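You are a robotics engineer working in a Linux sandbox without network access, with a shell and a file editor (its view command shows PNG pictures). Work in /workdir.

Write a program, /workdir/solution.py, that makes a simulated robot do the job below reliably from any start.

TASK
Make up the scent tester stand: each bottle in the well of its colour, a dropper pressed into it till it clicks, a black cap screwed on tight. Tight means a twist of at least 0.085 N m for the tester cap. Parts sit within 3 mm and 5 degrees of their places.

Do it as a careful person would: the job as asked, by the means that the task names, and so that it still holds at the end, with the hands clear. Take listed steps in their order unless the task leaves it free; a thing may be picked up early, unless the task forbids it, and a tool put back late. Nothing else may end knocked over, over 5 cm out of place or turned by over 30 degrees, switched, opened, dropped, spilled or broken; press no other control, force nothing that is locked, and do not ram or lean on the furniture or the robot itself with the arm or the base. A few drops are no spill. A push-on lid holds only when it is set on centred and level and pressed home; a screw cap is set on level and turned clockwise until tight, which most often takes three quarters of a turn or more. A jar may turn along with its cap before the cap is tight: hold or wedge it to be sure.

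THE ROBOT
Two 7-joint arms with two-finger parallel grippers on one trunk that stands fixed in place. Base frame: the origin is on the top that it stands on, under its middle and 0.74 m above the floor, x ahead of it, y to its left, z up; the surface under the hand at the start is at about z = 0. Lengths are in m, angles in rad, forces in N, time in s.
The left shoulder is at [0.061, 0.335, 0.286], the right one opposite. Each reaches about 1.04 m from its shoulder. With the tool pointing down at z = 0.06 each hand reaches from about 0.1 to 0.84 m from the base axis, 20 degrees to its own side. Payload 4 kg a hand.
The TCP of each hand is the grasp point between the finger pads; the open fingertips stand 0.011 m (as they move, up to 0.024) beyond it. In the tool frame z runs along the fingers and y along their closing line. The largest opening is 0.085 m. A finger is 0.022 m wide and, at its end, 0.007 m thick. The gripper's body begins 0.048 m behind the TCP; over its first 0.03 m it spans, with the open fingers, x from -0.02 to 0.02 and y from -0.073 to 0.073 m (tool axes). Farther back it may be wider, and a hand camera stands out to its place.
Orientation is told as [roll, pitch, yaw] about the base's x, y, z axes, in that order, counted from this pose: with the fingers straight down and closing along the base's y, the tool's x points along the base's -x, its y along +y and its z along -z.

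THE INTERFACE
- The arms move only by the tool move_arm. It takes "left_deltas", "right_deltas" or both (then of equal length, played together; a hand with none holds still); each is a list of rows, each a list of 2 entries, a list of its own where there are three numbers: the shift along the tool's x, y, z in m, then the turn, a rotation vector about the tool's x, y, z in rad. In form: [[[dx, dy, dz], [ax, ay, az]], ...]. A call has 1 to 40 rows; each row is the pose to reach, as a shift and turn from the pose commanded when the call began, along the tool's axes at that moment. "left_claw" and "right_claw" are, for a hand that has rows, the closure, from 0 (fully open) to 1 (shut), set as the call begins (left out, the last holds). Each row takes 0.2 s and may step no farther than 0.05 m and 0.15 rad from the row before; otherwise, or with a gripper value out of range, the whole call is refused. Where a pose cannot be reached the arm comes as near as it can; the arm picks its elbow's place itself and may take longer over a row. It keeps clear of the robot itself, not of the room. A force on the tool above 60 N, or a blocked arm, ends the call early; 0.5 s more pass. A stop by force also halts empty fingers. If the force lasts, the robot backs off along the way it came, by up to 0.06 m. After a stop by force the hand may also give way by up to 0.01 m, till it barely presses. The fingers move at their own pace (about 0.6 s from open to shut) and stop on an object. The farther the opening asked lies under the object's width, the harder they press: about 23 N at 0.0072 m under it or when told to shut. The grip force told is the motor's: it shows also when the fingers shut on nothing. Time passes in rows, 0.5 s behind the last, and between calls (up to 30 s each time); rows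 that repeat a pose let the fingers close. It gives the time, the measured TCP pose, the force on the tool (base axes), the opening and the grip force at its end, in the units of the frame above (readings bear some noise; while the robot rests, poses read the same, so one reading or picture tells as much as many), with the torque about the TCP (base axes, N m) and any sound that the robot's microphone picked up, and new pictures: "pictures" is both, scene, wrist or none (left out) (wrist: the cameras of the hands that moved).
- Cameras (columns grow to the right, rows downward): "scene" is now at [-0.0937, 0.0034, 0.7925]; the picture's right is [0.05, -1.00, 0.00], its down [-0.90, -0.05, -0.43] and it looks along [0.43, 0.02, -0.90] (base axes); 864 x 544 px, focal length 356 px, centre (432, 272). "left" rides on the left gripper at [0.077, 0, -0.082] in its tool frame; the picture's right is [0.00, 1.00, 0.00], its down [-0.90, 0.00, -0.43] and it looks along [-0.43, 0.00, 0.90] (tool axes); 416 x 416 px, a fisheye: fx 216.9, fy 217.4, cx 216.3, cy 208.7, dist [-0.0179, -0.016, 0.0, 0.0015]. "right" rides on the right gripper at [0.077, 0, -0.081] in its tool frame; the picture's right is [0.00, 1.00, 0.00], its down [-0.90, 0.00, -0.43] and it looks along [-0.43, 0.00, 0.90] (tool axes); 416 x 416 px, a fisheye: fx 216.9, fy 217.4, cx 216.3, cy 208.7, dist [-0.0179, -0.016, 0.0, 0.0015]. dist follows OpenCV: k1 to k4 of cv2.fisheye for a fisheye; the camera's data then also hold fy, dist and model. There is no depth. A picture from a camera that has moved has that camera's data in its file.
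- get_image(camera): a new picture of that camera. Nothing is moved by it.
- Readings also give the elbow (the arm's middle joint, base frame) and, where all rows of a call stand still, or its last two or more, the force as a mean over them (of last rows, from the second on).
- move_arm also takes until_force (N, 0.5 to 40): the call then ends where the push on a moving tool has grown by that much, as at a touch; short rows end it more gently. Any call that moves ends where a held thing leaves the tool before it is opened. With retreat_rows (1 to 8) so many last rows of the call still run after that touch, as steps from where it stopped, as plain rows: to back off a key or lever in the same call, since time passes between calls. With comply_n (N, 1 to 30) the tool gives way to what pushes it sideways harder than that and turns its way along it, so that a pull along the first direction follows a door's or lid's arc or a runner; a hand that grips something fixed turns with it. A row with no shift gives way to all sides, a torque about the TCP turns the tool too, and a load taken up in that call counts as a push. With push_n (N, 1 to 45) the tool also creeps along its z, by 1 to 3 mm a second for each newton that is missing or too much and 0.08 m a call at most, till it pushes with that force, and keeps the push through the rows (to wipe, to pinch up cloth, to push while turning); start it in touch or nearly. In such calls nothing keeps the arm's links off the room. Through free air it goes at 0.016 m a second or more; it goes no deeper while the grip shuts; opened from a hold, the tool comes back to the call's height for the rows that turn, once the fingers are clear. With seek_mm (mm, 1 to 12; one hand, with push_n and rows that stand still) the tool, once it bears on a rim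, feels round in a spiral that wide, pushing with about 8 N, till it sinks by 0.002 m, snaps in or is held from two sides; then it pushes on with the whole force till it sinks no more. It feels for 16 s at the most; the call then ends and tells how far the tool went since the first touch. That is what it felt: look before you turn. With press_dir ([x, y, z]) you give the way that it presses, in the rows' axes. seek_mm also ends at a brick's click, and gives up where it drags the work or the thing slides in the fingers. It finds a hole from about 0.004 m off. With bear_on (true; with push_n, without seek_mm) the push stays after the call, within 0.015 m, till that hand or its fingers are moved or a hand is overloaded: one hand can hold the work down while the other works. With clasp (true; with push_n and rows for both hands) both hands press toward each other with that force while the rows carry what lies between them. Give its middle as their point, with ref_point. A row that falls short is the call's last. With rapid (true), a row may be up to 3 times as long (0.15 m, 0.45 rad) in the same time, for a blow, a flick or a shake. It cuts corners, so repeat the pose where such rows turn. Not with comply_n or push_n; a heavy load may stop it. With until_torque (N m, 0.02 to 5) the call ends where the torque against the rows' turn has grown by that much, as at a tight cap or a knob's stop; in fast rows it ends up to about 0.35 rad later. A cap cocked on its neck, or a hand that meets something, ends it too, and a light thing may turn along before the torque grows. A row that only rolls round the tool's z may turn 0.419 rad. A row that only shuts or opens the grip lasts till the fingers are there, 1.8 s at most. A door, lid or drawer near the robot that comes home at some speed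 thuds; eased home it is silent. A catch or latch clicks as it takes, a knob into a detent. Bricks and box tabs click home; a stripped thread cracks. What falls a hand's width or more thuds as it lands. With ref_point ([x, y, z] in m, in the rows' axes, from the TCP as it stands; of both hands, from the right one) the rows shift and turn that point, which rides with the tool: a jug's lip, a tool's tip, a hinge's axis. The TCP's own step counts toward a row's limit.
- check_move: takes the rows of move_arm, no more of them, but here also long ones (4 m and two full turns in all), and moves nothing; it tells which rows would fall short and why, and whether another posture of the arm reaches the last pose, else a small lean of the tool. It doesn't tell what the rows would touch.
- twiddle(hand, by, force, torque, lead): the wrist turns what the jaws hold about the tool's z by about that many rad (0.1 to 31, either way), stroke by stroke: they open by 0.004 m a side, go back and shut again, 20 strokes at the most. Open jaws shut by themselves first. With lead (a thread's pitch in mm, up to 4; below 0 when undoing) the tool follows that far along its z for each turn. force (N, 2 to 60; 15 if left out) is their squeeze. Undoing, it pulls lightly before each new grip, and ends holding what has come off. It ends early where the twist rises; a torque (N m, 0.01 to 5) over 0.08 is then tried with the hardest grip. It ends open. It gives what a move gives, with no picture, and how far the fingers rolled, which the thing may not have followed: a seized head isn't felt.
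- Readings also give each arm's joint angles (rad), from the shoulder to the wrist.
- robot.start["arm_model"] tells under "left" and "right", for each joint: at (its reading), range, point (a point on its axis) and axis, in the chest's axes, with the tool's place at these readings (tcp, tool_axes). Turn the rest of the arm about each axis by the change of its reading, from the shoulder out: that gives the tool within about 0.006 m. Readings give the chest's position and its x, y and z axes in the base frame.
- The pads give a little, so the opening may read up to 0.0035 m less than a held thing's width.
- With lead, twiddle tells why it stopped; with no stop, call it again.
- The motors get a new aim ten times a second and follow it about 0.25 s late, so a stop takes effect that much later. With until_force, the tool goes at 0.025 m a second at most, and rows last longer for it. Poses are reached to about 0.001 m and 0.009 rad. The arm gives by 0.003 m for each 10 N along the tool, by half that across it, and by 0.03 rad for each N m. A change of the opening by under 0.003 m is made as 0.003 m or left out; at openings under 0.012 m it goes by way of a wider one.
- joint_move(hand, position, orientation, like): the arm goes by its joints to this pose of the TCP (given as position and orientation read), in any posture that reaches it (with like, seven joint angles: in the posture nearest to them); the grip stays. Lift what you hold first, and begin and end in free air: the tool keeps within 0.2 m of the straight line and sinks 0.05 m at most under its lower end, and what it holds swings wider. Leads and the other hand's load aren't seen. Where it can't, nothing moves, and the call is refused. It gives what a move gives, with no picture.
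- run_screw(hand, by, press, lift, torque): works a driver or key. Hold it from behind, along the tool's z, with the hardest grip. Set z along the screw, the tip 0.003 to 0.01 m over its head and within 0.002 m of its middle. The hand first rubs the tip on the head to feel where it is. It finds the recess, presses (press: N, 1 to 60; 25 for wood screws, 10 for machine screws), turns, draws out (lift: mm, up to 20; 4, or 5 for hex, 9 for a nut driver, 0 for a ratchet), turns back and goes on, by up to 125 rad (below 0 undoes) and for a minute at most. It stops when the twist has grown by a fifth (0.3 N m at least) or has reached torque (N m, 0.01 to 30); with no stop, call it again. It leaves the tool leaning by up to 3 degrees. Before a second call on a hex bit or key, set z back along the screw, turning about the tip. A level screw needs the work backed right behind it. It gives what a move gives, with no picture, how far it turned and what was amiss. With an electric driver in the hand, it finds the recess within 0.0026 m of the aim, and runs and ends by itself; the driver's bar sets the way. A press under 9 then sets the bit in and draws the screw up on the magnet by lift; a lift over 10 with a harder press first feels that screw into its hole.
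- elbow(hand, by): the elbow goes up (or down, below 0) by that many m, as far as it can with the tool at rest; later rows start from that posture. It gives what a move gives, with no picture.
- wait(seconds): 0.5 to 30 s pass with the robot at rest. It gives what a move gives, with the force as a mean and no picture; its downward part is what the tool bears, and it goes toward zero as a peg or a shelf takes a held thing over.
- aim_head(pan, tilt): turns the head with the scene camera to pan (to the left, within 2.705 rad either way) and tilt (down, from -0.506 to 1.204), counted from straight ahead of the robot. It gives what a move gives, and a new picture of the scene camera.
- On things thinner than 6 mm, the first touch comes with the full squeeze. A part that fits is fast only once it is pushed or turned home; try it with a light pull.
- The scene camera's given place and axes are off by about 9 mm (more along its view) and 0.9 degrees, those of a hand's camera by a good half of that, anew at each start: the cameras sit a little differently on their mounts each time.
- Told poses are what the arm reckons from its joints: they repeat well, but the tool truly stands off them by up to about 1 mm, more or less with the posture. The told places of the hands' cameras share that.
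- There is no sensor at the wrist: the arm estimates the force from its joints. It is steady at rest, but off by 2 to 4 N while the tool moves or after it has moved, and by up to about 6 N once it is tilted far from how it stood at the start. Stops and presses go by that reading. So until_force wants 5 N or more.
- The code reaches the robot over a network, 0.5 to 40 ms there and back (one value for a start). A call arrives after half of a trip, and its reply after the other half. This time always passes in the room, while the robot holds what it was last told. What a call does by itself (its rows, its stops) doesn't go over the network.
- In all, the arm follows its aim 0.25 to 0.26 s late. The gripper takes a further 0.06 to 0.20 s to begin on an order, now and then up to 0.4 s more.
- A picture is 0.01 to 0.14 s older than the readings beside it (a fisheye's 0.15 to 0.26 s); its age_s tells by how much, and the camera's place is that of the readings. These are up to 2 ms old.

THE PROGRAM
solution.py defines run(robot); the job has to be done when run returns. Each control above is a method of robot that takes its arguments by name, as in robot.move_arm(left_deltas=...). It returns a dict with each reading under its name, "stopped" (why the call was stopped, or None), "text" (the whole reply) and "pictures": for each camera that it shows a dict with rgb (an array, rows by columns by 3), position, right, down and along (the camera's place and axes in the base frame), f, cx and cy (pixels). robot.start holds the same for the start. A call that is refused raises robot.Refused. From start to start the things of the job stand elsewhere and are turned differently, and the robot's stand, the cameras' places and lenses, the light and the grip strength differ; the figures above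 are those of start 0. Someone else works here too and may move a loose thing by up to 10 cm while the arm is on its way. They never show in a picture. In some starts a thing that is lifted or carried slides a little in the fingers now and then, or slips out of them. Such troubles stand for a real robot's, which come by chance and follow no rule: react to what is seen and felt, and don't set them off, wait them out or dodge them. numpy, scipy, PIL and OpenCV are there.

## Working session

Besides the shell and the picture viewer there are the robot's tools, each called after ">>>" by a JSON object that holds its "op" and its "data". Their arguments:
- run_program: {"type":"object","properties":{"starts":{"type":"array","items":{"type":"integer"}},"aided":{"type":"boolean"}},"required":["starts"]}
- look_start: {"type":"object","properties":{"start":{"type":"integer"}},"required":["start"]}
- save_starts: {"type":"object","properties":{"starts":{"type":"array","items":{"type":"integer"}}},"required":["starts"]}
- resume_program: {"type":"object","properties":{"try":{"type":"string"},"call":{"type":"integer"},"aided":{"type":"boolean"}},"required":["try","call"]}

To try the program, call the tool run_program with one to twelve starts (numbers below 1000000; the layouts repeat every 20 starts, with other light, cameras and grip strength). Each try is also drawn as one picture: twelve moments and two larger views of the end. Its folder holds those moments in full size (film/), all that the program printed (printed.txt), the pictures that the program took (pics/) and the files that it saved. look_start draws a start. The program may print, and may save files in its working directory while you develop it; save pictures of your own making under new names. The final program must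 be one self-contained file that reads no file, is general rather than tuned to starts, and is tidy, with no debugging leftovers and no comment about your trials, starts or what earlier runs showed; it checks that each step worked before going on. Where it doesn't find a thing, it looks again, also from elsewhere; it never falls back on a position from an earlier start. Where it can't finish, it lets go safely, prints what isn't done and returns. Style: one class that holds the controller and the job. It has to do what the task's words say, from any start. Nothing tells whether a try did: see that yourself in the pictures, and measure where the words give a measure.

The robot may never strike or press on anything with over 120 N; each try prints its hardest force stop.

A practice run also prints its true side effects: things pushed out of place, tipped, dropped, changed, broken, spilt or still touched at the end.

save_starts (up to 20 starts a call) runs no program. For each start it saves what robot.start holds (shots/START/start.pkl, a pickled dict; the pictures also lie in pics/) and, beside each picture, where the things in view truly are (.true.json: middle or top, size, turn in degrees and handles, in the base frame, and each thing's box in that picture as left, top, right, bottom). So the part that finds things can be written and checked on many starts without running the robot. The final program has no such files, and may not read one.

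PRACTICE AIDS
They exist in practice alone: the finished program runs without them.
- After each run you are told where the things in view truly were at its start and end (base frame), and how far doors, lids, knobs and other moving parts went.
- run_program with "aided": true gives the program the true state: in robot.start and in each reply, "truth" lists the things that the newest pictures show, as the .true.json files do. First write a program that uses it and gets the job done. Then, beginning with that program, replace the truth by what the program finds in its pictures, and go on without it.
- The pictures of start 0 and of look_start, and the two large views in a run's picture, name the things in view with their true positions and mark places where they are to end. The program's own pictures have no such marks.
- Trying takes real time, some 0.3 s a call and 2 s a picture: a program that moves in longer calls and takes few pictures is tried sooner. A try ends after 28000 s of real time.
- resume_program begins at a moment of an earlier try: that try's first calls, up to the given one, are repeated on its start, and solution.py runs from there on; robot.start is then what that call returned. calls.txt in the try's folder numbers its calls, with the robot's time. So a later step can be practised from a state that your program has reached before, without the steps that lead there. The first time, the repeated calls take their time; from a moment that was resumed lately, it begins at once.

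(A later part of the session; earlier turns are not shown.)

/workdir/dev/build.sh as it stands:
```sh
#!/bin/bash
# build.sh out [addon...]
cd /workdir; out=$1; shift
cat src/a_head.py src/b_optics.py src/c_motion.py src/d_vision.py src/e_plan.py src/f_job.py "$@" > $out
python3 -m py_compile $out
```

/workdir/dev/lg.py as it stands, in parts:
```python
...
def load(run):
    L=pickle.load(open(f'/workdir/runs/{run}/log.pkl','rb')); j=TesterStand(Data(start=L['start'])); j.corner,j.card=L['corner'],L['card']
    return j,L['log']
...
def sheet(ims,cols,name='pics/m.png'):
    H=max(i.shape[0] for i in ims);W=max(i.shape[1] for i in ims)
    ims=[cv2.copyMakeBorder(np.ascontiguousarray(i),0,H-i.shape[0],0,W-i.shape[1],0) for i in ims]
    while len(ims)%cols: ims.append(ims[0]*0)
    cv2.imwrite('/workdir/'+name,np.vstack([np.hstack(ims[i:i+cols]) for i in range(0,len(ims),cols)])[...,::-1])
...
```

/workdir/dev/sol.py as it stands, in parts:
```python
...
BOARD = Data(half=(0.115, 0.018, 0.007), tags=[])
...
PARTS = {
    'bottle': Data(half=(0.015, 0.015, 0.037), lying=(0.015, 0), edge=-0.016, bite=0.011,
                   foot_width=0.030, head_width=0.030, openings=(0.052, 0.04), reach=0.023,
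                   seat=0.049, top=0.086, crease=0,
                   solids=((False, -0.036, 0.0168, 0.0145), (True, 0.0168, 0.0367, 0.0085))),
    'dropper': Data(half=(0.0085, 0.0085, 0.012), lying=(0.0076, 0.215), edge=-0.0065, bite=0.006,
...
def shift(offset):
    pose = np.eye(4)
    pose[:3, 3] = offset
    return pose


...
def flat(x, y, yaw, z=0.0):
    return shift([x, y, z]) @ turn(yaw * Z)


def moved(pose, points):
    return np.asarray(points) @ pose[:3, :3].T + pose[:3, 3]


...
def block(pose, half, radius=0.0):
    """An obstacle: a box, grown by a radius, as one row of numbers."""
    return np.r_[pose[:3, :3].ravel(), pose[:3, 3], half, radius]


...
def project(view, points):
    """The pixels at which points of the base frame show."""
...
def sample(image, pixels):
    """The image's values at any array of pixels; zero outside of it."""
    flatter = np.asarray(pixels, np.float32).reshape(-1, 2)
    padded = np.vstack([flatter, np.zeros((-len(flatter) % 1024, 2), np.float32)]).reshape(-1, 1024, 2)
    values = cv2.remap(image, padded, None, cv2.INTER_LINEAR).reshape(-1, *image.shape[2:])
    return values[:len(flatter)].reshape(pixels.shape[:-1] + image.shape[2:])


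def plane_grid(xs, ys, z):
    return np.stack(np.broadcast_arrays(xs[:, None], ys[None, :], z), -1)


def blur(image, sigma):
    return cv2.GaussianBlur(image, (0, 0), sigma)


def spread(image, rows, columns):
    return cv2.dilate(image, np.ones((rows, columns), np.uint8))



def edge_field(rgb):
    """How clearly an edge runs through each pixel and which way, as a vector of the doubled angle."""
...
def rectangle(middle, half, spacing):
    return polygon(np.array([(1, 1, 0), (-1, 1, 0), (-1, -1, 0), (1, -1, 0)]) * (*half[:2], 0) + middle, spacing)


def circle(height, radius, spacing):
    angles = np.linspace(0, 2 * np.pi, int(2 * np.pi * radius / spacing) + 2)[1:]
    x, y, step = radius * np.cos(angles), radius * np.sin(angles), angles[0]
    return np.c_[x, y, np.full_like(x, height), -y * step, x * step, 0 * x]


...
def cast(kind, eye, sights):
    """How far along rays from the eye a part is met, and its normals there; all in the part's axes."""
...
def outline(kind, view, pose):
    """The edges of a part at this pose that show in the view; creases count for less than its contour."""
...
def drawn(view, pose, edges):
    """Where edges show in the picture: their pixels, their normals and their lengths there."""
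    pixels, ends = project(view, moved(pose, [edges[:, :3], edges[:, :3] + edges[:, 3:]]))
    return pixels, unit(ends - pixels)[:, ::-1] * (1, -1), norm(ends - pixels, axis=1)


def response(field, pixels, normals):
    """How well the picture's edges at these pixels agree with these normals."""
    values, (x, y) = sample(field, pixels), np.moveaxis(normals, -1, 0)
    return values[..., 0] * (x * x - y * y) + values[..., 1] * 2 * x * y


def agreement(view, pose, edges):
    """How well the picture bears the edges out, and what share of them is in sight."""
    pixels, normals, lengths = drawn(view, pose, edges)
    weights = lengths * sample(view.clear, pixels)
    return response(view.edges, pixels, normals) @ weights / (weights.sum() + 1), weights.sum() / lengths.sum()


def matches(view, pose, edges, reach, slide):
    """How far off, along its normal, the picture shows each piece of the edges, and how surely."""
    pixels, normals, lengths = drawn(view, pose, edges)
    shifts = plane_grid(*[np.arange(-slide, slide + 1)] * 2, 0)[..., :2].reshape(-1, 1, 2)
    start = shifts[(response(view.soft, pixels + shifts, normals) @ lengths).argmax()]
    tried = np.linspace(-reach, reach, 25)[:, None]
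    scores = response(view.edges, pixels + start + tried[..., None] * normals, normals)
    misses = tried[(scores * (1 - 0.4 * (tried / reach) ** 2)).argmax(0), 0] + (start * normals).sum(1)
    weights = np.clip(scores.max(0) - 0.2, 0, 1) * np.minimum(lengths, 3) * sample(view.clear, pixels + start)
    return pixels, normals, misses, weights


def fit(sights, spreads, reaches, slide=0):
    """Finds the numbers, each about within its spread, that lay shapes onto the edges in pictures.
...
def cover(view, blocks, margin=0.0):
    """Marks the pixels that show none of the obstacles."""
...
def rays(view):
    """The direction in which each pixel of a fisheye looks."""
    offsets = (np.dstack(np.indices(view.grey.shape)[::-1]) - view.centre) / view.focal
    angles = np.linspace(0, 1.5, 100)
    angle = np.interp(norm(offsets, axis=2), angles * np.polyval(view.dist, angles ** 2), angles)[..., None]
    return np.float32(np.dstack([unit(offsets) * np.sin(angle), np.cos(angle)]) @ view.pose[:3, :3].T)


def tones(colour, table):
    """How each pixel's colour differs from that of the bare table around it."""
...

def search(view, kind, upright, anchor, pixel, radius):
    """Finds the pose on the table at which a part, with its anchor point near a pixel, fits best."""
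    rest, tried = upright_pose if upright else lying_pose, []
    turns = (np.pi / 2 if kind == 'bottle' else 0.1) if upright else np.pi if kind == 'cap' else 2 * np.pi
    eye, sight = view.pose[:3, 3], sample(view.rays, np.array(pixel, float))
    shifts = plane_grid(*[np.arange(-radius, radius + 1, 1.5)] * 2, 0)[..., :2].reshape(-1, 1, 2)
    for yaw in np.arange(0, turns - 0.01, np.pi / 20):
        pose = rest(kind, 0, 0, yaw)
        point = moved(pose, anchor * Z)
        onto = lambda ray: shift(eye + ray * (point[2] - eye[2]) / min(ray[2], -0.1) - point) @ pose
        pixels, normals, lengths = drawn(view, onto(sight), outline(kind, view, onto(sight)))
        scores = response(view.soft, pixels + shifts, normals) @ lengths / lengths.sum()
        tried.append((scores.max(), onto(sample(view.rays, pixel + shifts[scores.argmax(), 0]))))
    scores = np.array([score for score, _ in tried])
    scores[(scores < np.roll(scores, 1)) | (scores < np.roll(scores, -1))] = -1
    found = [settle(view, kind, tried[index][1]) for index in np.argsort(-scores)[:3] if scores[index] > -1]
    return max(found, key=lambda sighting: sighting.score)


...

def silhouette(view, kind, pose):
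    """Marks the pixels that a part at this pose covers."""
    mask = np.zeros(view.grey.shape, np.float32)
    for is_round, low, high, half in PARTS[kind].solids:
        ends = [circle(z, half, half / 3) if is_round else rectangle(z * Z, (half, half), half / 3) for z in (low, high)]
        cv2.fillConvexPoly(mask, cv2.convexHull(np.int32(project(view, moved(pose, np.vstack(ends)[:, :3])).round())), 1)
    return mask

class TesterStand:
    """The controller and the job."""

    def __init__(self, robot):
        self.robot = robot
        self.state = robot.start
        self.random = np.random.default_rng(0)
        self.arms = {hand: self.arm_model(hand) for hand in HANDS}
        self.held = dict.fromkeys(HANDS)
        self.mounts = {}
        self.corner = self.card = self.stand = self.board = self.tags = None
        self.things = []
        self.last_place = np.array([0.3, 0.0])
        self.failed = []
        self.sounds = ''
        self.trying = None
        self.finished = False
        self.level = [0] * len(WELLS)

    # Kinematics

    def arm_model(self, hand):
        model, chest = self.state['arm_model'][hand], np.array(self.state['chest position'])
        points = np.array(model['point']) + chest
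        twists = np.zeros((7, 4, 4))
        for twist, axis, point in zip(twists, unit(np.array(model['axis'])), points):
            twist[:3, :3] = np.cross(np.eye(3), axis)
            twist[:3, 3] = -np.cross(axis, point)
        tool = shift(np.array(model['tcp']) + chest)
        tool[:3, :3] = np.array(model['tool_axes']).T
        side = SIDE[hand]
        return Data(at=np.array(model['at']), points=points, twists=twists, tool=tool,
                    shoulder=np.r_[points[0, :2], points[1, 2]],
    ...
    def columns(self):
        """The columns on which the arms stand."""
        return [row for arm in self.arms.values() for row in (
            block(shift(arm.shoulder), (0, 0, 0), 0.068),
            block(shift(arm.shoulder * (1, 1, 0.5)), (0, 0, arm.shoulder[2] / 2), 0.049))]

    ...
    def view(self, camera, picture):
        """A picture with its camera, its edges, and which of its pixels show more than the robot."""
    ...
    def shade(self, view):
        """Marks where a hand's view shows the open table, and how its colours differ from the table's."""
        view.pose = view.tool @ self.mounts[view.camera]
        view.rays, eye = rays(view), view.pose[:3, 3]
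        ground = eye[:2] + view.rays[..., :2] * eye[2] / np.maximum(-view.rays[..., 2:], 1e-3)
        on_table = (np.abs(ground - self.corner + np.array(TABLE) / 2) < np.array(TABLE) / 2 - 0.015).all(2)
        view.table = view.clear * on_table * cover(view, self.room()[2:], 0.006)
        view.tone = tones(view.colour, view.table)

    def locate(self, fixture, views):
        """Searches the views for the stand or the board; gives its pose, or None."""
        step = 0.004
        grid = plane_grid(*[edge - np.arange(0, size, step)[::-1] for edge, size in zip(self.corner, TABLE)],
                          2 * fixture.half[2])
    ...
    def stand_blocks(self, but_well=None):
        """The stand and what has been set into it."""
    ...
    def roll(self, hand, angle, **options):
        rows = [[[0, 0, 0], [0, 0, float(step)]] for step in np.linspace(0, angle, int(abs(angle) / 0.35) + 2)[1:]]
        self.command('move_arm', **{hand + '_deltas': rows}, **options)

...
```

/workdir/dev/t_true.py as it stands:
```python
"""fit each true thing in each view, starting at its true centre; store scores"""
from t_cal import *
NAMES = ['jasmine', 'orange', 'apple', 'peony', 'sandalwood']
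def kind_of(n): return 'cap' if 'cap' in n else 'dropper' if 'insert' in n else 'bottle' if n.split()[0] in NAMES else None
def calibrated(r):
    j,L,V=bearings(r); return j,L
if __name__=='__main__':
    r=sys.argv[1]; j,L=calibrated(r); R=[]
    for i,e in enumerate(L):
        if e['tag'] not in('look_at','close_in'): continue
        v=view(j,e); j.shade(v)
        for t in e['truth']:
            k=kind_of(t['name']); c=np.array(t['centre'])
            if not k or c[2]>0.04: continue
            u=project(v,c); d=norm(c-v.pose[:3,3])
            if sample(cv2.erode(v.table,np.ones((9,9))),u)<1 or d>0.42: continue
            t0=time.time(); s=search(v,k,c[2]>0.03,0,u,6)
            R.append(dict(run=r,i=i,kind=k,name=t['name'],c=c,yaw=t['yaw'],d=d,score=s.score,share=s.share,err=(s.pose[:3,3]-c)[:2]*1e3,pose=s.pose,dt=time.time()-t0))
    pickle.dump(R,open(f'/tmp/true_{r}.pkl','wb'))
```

View /workdir/pics/m.png

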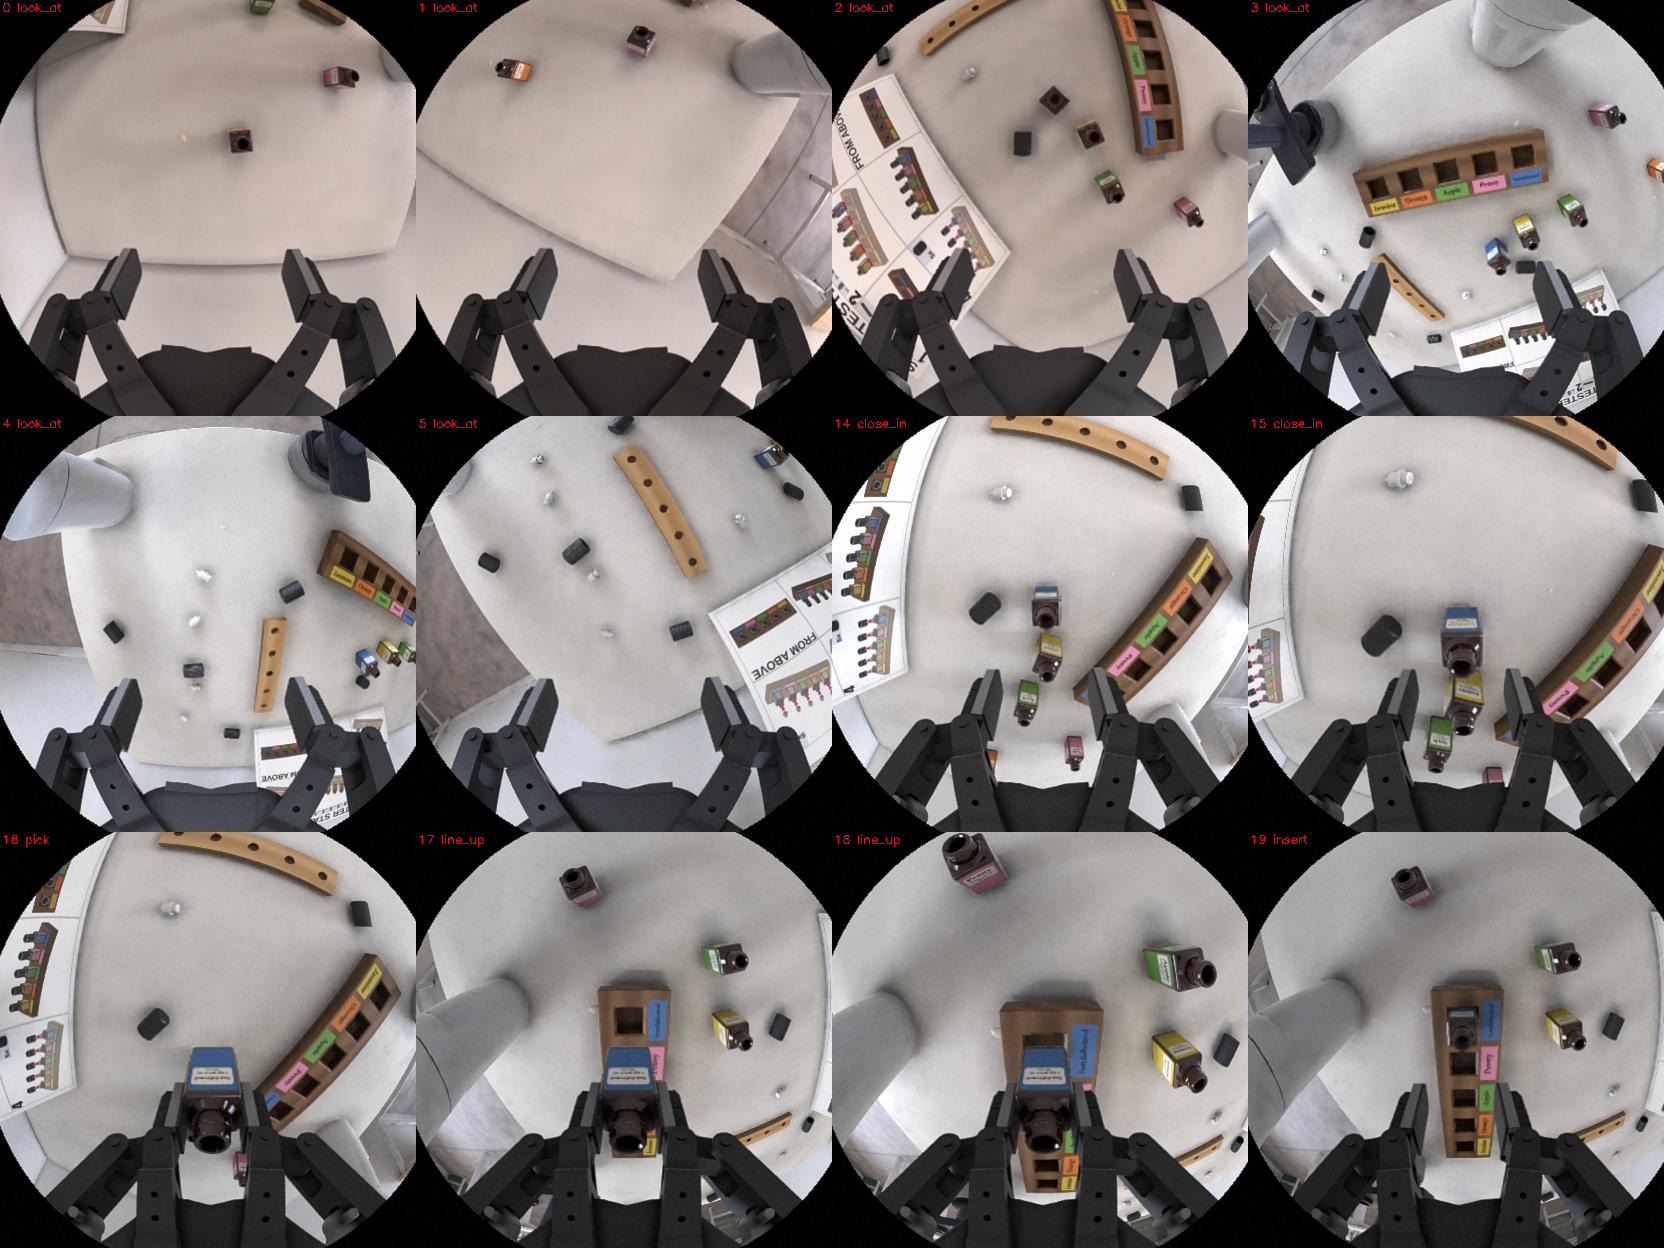

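```bash
cd /workdir; cd dev; python3 lg.py 011_start0 44 45 46 47 48 49 50 51 52 53 91 92 93 94 95 96 97 98 99 100
```

```text
(no output)
```

View /workdir/pics/m.png

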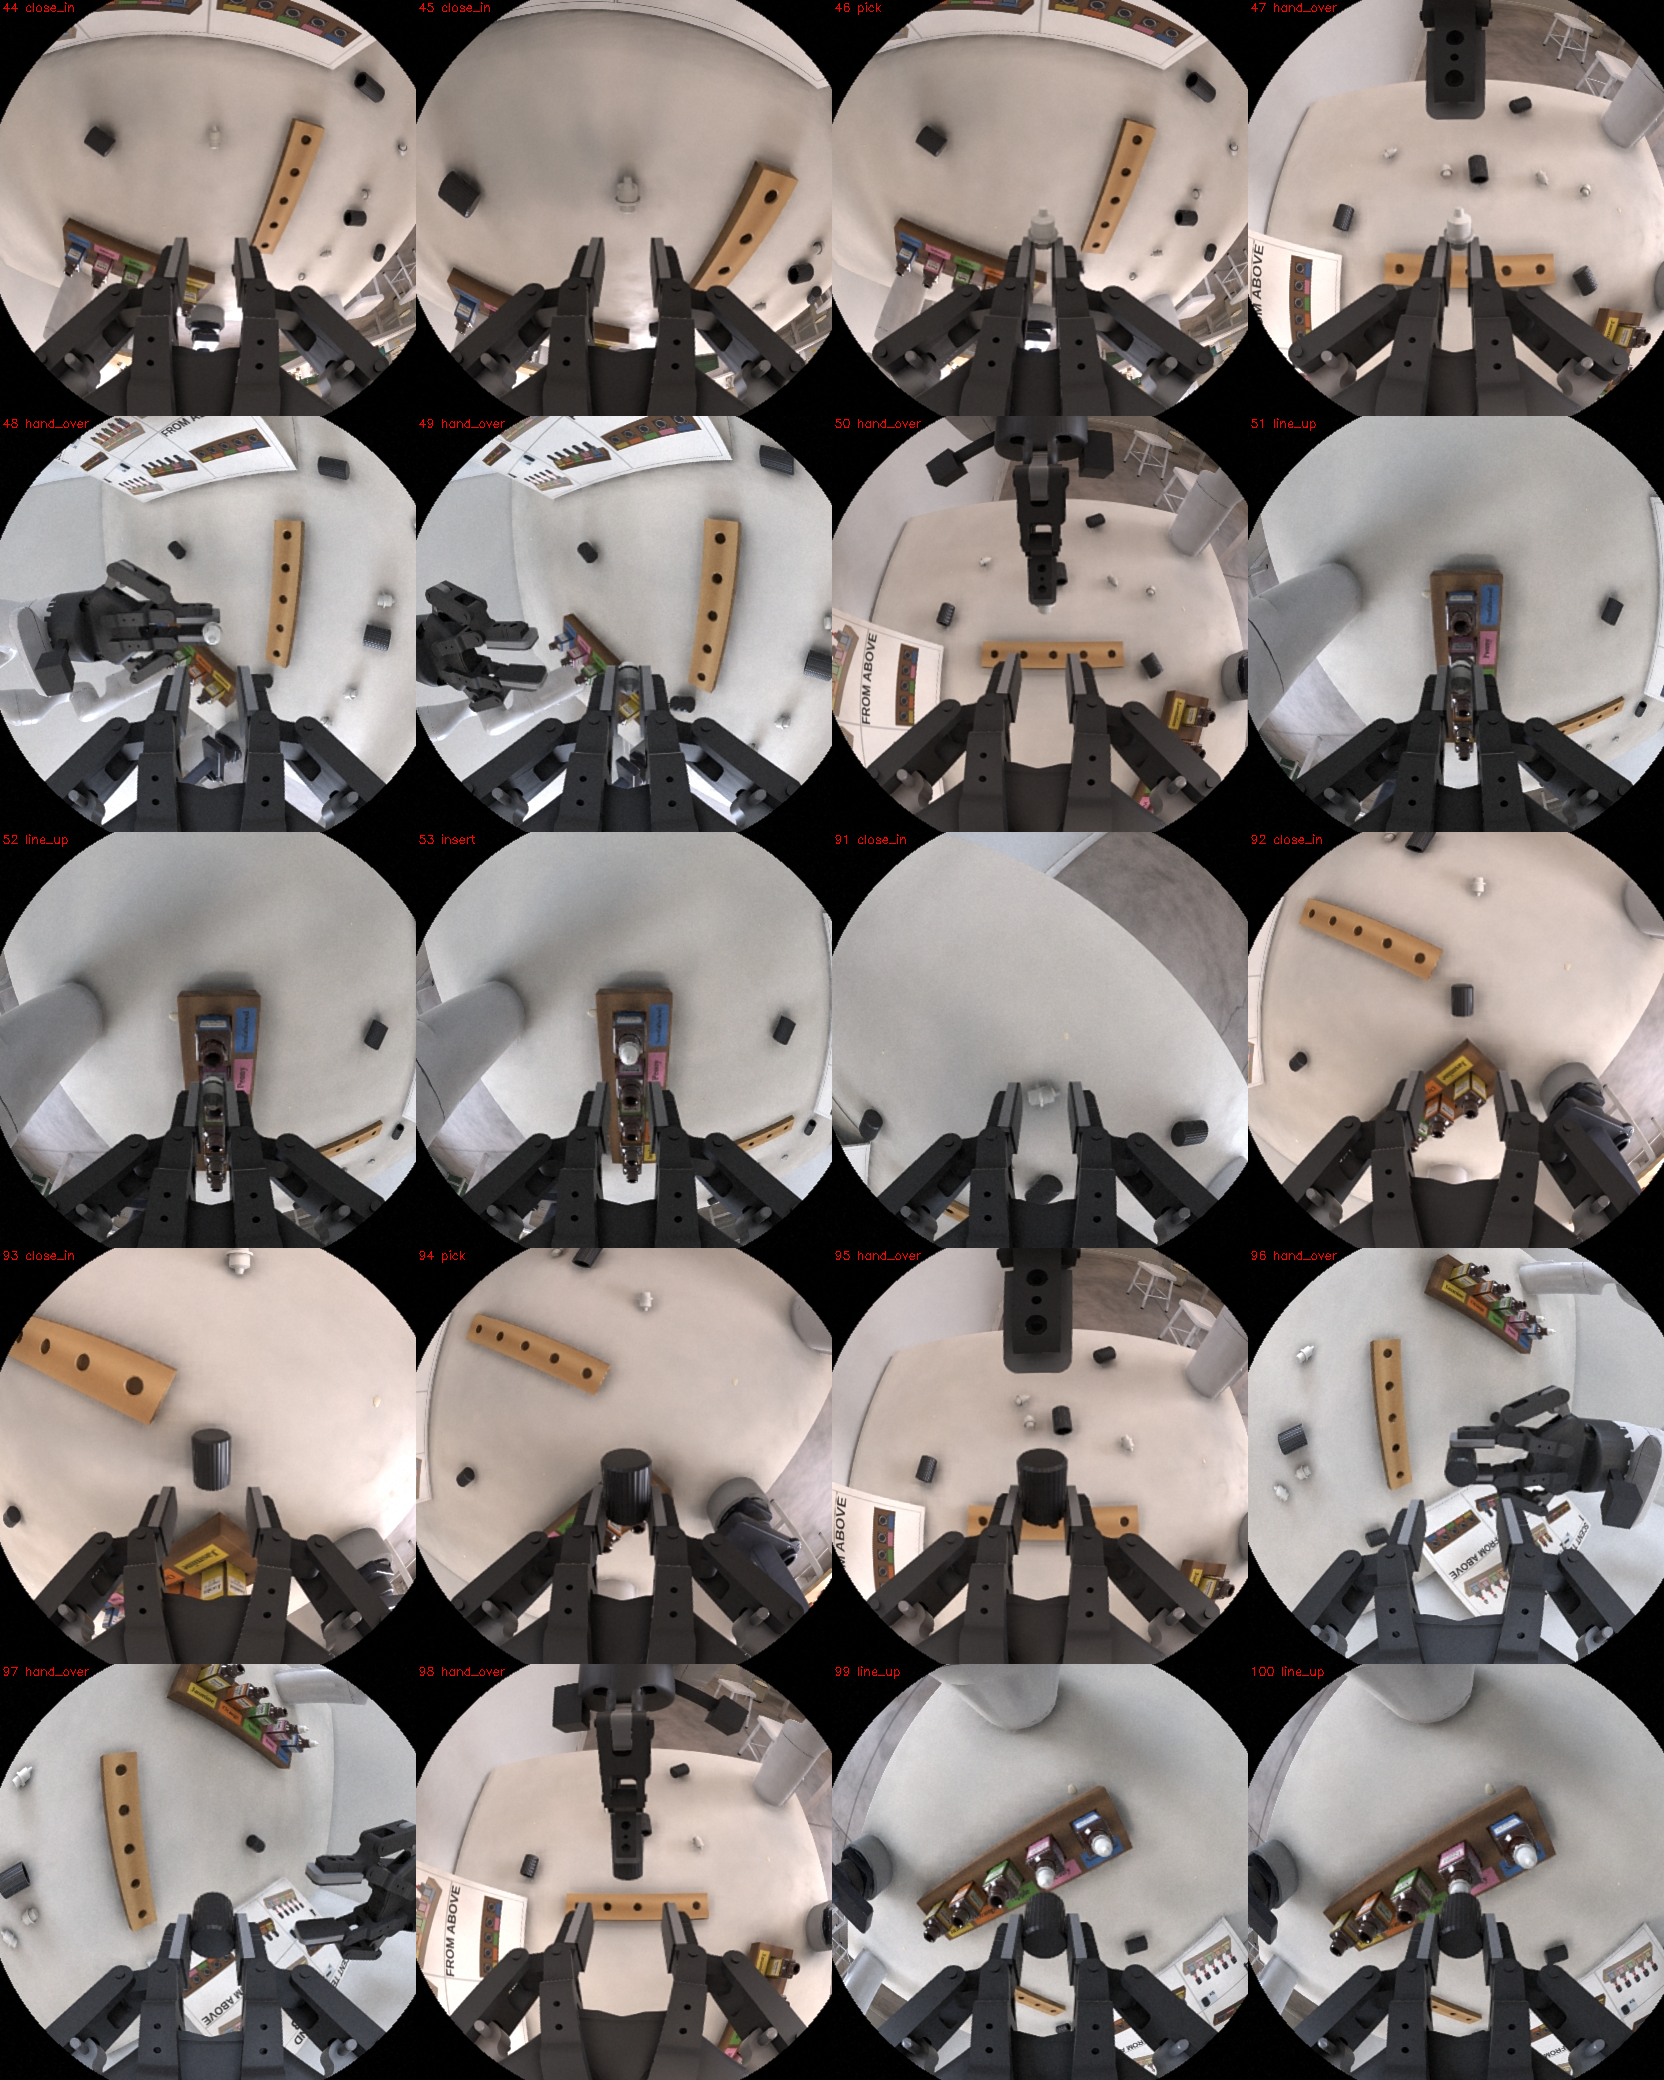

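```bash
cd /workdir; grep -h -E "MOVED|GONE|SLID|SETBACK" runs/011_start*/trace.txt | cut -c1-170 | head -50; for r in 0 1 15 19; do grep -c LOOK runs/011_start$r/trace.txt; done; grep -h "HELD" runs/011_start0/trace.txt | grep -v bottle | cut -c1-100 | head -24
```

```text
  388.9 SETBACK RuntimeError('the grip on the dropper is 0.0 mm wide') ['mount', 'pick']
  409.6 SETBACK RuntimeError('the grip on the dropper is 0.0 mm wide') ['mount', 'pick']
  433.2 SETBACK RuntimeError('the grip on the dropper is 0.0 mm wide') ['mount', 'pick']
  451.6 SETBACK RuntimeError('the grip on the dropper is 0.0 mm wide') ['mount', 'pick']
  470.1 SETBACK RuntimeError('the grip on the dropper is 0.0 mm wide') ['mount', 'pick']
  488.1 SETBACK RuntimeError('the grip on the dropper is 0.0 mm wide') ['mount', 'pick']
  506.1 SETBACK RuntimeError('the grip on the dropper is 0.0 mm wide') ['mount', 'pick']
  525.8 SETBACK RuntimeError('the grip on the dropper is 0.0 mm wide') ['mount', 'pick']
  544.2 SETBACK RuntimeError('the grip on the dropper is 0.0 mm wide') ['mount', 'pick']
  562.5 SETBACK RuntimeError('the grip on the dropper is 0.0 mm wide') ['mount', 'pick']
  577.9 SETBACK RuntimeError('the grip on the dropper is 0.0 mm wide') ['mount', 'pick']
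  591.6 SETBACK RuntimeError('the grip on the dropper is 0.0 mm wide') ['mount', 'pick']
  607.3 SETBACK RuntimeError('the grip on the dropper is 0.0 mm wide') ['mount', 'pick']
  627.2 SETBACK RuntimeError('the grip on the dropper is 0.0 mm wide') ['mount', 'pick']
  125.7 HELD right bottle err [-0.2, -0.0, 3.2] tilt 0 0 SLID
  128.1 HELD right bottle err [-0.3, 0.2, 3.0] tilt 0 0 SLID
  258.8 SETBACK RuntimeError('the grip on the dropper is 0.0 mm wide') ['mount', 'pick']
  279.1 SETBACK RuntimeError('the grip on the dropper is 0.0 mm wide') ['mount', 'pick']
  292.7 SETBACK RuntimeError('the grip on the dropper is 0.0 mm wide') ['mount', 'pick']
  309.4 HELD right dropper err [15.1, 3.3, -1.2] tilt 103 104 SLID
  325.1 GONE dropper [ 0.475 -0.17   0.008]
  332.9 SETBACK RuntimeError('the grip on the dropper is 0.0 mm wide') ['mount', 'pick']
  349.6 SETBACK RuntimeError('the grip on the dropper is 15.5 mm wide') ['mount', 'pick']
  359.3 GONE cap [ 0.492 -0.194  0.013]
  365.6 SETBACK RuntimeError("the left hand fell short: stopped in row 1 (left hand): the force on the tool changed by as much as was asked; the commanded pose now lies o
  381.9 SETBACK RuntimeError("the right hand fell short: stopped in row 1 (right hand): the force on the tool changed by as much as was asked; the commanded pose now lies
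  401.5 SETBACK RuntimeError('the grip on the dropper is 0.0 mm wide') ['mount', 'pick']
  420.3 SETBACK RuntimeError('the grip on the dropper is 0.0 mm wide') ['mount', 'pick']
  439.6 SETBACK RuntimeError('the grip on the dropper is 0.0 mm wide') ['mount', 'pick']
  451.1 SETBACK RuntimeError('the left hand fell short: None') ['mount', 'pick', 'reach']
  464.6 SETBACK RuntimeError('the grip on the dropper is 0.0 mm wide') ['mount', 'pick']
  481.9 SETBACK RuntimeError('the grip on the dropper is 0.0 mm wide') ['mount', 'pick']
  497.3 SETBACK RuntimeError('the grip on the dropper is 0.0 mm wide') ['mount', 'pick']
  510.6 SETBACK RuntimeError('the grip on the dropper is 0.0 mm wide') ['mount', 'pick']
  135.0 SETBACK RuntimeError('the bottle slipped out of the left hand') ['mount', 'pick', 'reach', 'glide', 'command', 'command']
  189.6 SETBACK Refused('it found no way there; nothing moved') ['mount', 'insert', 'line_up', 'attempt', 'travel', 'swing', 'command', 'command', 'call', '_answer']
  257.2 SETBACK RuntimeError("the left hand fell short: stopped in row 1 (left hand): the force on the tool changed by as much as was asked; the commanded pose now lies o
  365.5 SETBACK RuntimeError('the grip on the dropper is 0.0 mm wide') ['mount', 'pick']
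  381.7 SETBACK RuntimeError('the grip on the dropper is 0.0 mm wide') ['mount', 'pick']
  402.2 SETBACK RuntimeError('the grip on the dropper is 0.0 mm wide') ['mount', 'pick']
  407.8 MOVED tester cap [ 0.473 -0.05   0.013] [ 0.477 -0.055  0.013]
  415.6 SETBACK RuntimeError('the grip on the dropper is 1.9 mm wide') ['mount', 'pick']
  428.5 SETBACK RuntimeError('the grip on the dropper is 0.0 mm wide') ['mount', 'pick']
  441.6 SETBACK RuntimeError('the grip on the dropper is 0.0 mm wide') ['mount', 'pick']
  456.4 SETBACK RuntimeError('the grip on the dropper is 0.0 mm wide') ['mount', 'pick']
  471.9 SETBACK RuntimeError('the grip on the dropper is 0.0 mm wide') ['mount', 'pick']
  486.4 SETBACK RuntimeError('the grip on the dropper is 0.0 mm wide') ['mount', 'pick']
  499.0 SETBACK RuntimeError('the grip on the dropper is 0.0 mm wide') ['mount', 'pick']
  515.9 SETBACK RuntimeError('the grip on the dropper is 0.0 mm wide') ['mount', 'pick']
  529.6 SETBACK RuntimeError('the grip on the dropper is 1.9 mm wide') ['mount', 'pick']
112
78
89
76
  264.6 HELD left dropper err [2.1, -0.3, -0.2] tilt 102 102 
  280.2 HELD left dropper err [1.8, 0.1, -0.9] tilt 45 44 
  281.3 HELD left dropper err [1.8, 0.1, -0.9] tilt 45 44 
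  287.7 HELD right dropper err [-0.7, 0.2, -0.7] tilt 45 47 
  288.8 HELD right dropper err [-0.7, 0.2, -0.7] tilt 45 47 
  298.4 HELD right dropper err [-1.3, 0.1, -0.0] tilt 0 1 
  300.4 HELD right dropper err [-0.9, -0.3, 0.1] tilt 0 1 
  329.4 HELD left dropper err [0.3, -0.0, -0.6] tilt 102 102 
  341.1 HELD left dropper err [-0.0, 0.7, -1.8] tilt 45 46 
  342.1 HELD left dropper err [-0.0, 0.7, -1.8] tilt 45 46 
  349.0 HELD right dropper err [0.3, -0.7, 0.5] tilt 45 48 
  350.1 HELD right dropper err [0.4, -0.7, 0.5] tilt 45 48 
  359.6 HELD right dropper err [-0.1, -0.4, 0.0] tilt 0 3 
  361.8 HELD right dropper err [0.0, -0.0, 0.6] tilt 0 3 
  644.9 HELD left cap err [-0.1, -0.3, -0.7] tilt 90 90 
  659.7 HELD left cap err [0.3, 0.3, 0.4] tilt 45 45 
  660.8 HELD left cap err [0.4, 0.3, 0.4] tilt 45 45 
  667.5 HELD right cap err [-0.9, -0.4, -0.5] tilt 45 45 
  668.6 HELD right cap err [-0.9, -0.4, -0.5] tilt 45 45 
  686.2 HELD right cap err [0.3, -0.2, -0.5] tilt 0 0 
  688.2 HELD right cap err [0.3, 0.0, -0.8] tilt 0 0 
  779.7 HELD left cap err [0.7, 0.4, 0.5] tilt 90 90 
  790.0 HELD left cap err [0.3, 0.3, -1.3] tilt 45 47 
  791.1 HELD left cap err [0.3, 0.3, -1.3] tilt 45 47 
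```

```bash
cd /workdir; python3 - <<'E'
import re
s=open('src/b_optics.py').read()
i=s.index('def search(view')
s=s[:i]+'''def silhouette(view, kind, pose):
    """Marks the pixels that a part at this pose covers."""
    mask = np.zeros(view.grey.shape, np.float32)
    for is_round, low, high, half in PARTS[kind].solids:
        ends = [circle(z, half, half / 3) if is_round else rectangle(z * Z, (half, half), half / 3) for z in (low, high)]
        cv2.fillConvexPoly(mask, cv2.convexHull(np.int32(project(view, moved(pose, np.vstack(ends)[:, :3])).round())), 1)
    return mask


def square(radius, step=1.0):
    """A square of pixel offsets, rows by columns."""
    return plane_grid(*[np.arange(-radius, radius + 0.01, step)] * 2, 0)[..., 1::-1]


def match_edges(view, kind, pose, radius):
    """How well a part's edges fit the picture at best when they are shifted, and that shift."""
    pixels, normals, lengths = drawn(view, pose, outline(kind, view, pose))
    shifts = square(radius, 1.5).reshape(-1, 1, 2)
    scores = response(view.soft, pixels + shifts, normals) @ lengths / lengths.sum()
    return scores.max(), shifts[scores.argmax(), 0]


def match_shading(view, kind, pose, radius):
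    """The share of the fine shading that a pale part explains at best, in whatever light, and its shift."""
    eye, pixel = view.pose[:3, 3], project(view, pose[:3, 3])
    size = int(view.focal[0] * 0.016 / norm(pose[:3, 3] - eye)) + 4
    shape = (2 * size + 1, 2 * size + 1, -1)
    depth, normals = cast(kind, moved(inv(pose), eye), sample(view.rays, pixel + square(size)).reshape(-1, 3) @ pose[:3, :3])
    body = np.float32(depth < np.inf).reshape(shape)
    layers = blur(np.float32(np.dstack([body, normals.reshape(shape), (1 - body) * blur(body, size / 4)[..., None]])), 0.8)
    layers = np.linalg.svd((layers - blur(layers, 1.5)).reshape(-1, 5), full_matrices=False)[0].reshape(shape)
    patch = sample(view.detail, pixel + square(size + radius))
    patch = np.tanh(patch / (2.5 * patch[radius:-radius, radius:-radius].std() + 1e-6))
    explained = sum(cv2.matchTemplate(patch, layer, cv2.TM_CCORR) ** 2 for layer in cv2.split(layers))
    return explained.max() / ((patch ** 2).sum() + 1e-6), square(radius).reshape(-1, 2)[explained.argmax()]


def onto(view, pose, anchor, pixel):
    """The pose, shifted over the table until the point on its axis at the anchor shows at the pixel."""
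    eye, sight, point = view.pose[:3, 3], sample(view.rays, pixel), moved(pose, anchor * Z)
    return shift(eye + sight * (point[2] - eye[2]) / min(sight[2], -0.1) - point) @ pose


def search(view, kind, upright, pixel, radius):
    """Finds the pose on the table at which a part that shows near a pixel fits best."""
    rest, match = upright_pose if upright else lying_pose, match_shading if kind == 'dropper' else match_edges
    turns = (np.pi / 2 if kind == 'bottle' else 0.1) if upright else np.pi if kind == 'cap' else 2 * np.pi
    anchor = 0.025 * (kind == 'bottle')
    poses = [onto(view, rest(kind, 0, 0, yaw), anchor, pixel) for yaw in np.arange(0, turns - 0.01, np.pi / 20)]
    scores, shifts = map(np.array, zip(*[match(view, kind, pose, radius) for pose in poses]))
    tops = [index for index in np.argsort(-scores) if scores[index] >= max(scores[index - 1], np.roll(scores, -1)[index])]
    found = [settle(view, kind, onto(view, poses[index], anchor, pixel + shifts[index]))
             for index in tops[:1 if kind == 'dropper' else 3]]
    best = max(found, key=lambda sighting: sighting.score)
    best.shading = scores.max()
    best.rival = max([score for score, pose in zip(scores, poses) if pose[:3, 2] @ best.pose[:3, 2] < 0.6], default=0) / scores.max()
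    return best


def settle(view, kind, pose):
    """Fits a part on the table to a view, starting from a pose that is nearly right."""
    def place(numbers):
        return shift(pose[:3, 3]) @ flat(*numbers) @ shift(-pose[:3, 3]) @ pose

    pose = place(fit([(view, kind, place)], (0.003, 0.003, 0.15), (2.5, 1.5, 1)))
    score, share = agreement(view, pose, outline(kind, view, pose))
    return Data(kind=kind, pose=pose, score=score, share=share, distance=norm(pose[:3, 3] - view.pose[:3, 3]))
'''
s=s.replace("    return cv2.dilate(image, np.ones((rows, columns), np.uint8))\n\n\n\n","    return cv2.dilate(image, np.ones((rows, columns), np.uint8))\n\n\n")
s=s.replace("shifts = plane_grid(*[np.arange(-slide, slide + 1)] * 2, 0)[..., :2].reshape(-1, 1, 2)","shifts = square(slide).reshape(-1, 1, 2)")
open('src/b_optics.py','w').write(s)
s=open('src/d_vision.py').read()
s=s.replace("""        view.tone = tones(view.colour, view.table)
""","""        view.tone = tones(view.colour, view.table)
        view.range = eye[2] / np.maximum(-view.rays[..., 2], 1e-3)
        view.pale = np.float32((view.tone.mean(2) > -0.75) & (np.ptp(view.tone, axis=2) < 0.3))
        pale = cv2.erode(view.pale * view.clear, np.ones((5, 5)))
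        view.detail = (view.grey - blur(view.grey * pale, 1.5) / (blur(pale, 1.5) + 1e-3)) * pale
""")
open('src/d_vision.py','w').write(s)
E
dev/build.sh dev/sol.py
cat > dev/t_cache.py <<'E'
"""cache calibrations"""
from t_true import *
for r in sys.argv[1:]:
    j,L=calibrated(r); pickle.dump(dict(mounts=j.mounts,stand=j.stand,board=j.board),open(f'/workdir/runs/{r}/cal.pkl','wb'))
E
cat >> dev/lg.py <<'E'
def loaded(run):
    j,L=load(run); vars(j).update(pickle.load(open(f'/workdir/runs/{run}/cal.pkl','rb'))); return j,L
NAMES = ['jasmine', 'orange', 'apple', 'peony', 'sandalwood']
def kind_of(n): return 'cap' if 'cap' in n else 'dropper' if 'insert' in n else 'bottle' if n.split()[0] in NAMES else None
E
cd dev; export OMP_NUM_THREADS=1; (python3 t_cache.py 011_start0 011_start1 & python3 t_cache.py 011_start15 011_start19; wait)
cat > t_seed.py <<'E'
from lg import *
ims=[]
for a in sys.argv[1:]:
    r,i=a.split(':'); j,L=loaded('011_start'+r); v=view(j,L[int(i)]); j.shade(v)
    free=v.table*cover(v,j.stand_blocks()+[block(j.board@shift(BOARD.half[2]*Z),BOARD.half)],0.003)*(v.range<.42)
    pale=cv2.erode(v.pale*free,np.ones((7,7)))
    band=(blur(v.grey*pale,1)/(blur(pale,1)+1e-3)-blur(v.grey*pale,2.5)/(blur(pale,2.5)+1e-3))*pale
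    e=np.sqrt(blur(band**2,4)); n=np.median(e[pale>0])
    print(a,n)
    ims+=[v.rgb, np.uint8(np.dstack([np.clip(e/n*25,0,255),(1-v.pale)*free*255,free*60]))]
sheet(ims,4)
E
python3 t_seed.py 0:4 0:45 1:4 1:5 15:4 15:5 19:3 19:5
```

```text
0:4 0.0035823027
0:45 0.0027729075
1:4 0.0016249516
1:5 0.0017918746
15:4 0.0024503735
15:5 0.0024281528
19:3 0.0049283574
19:5 0.0055793575
```

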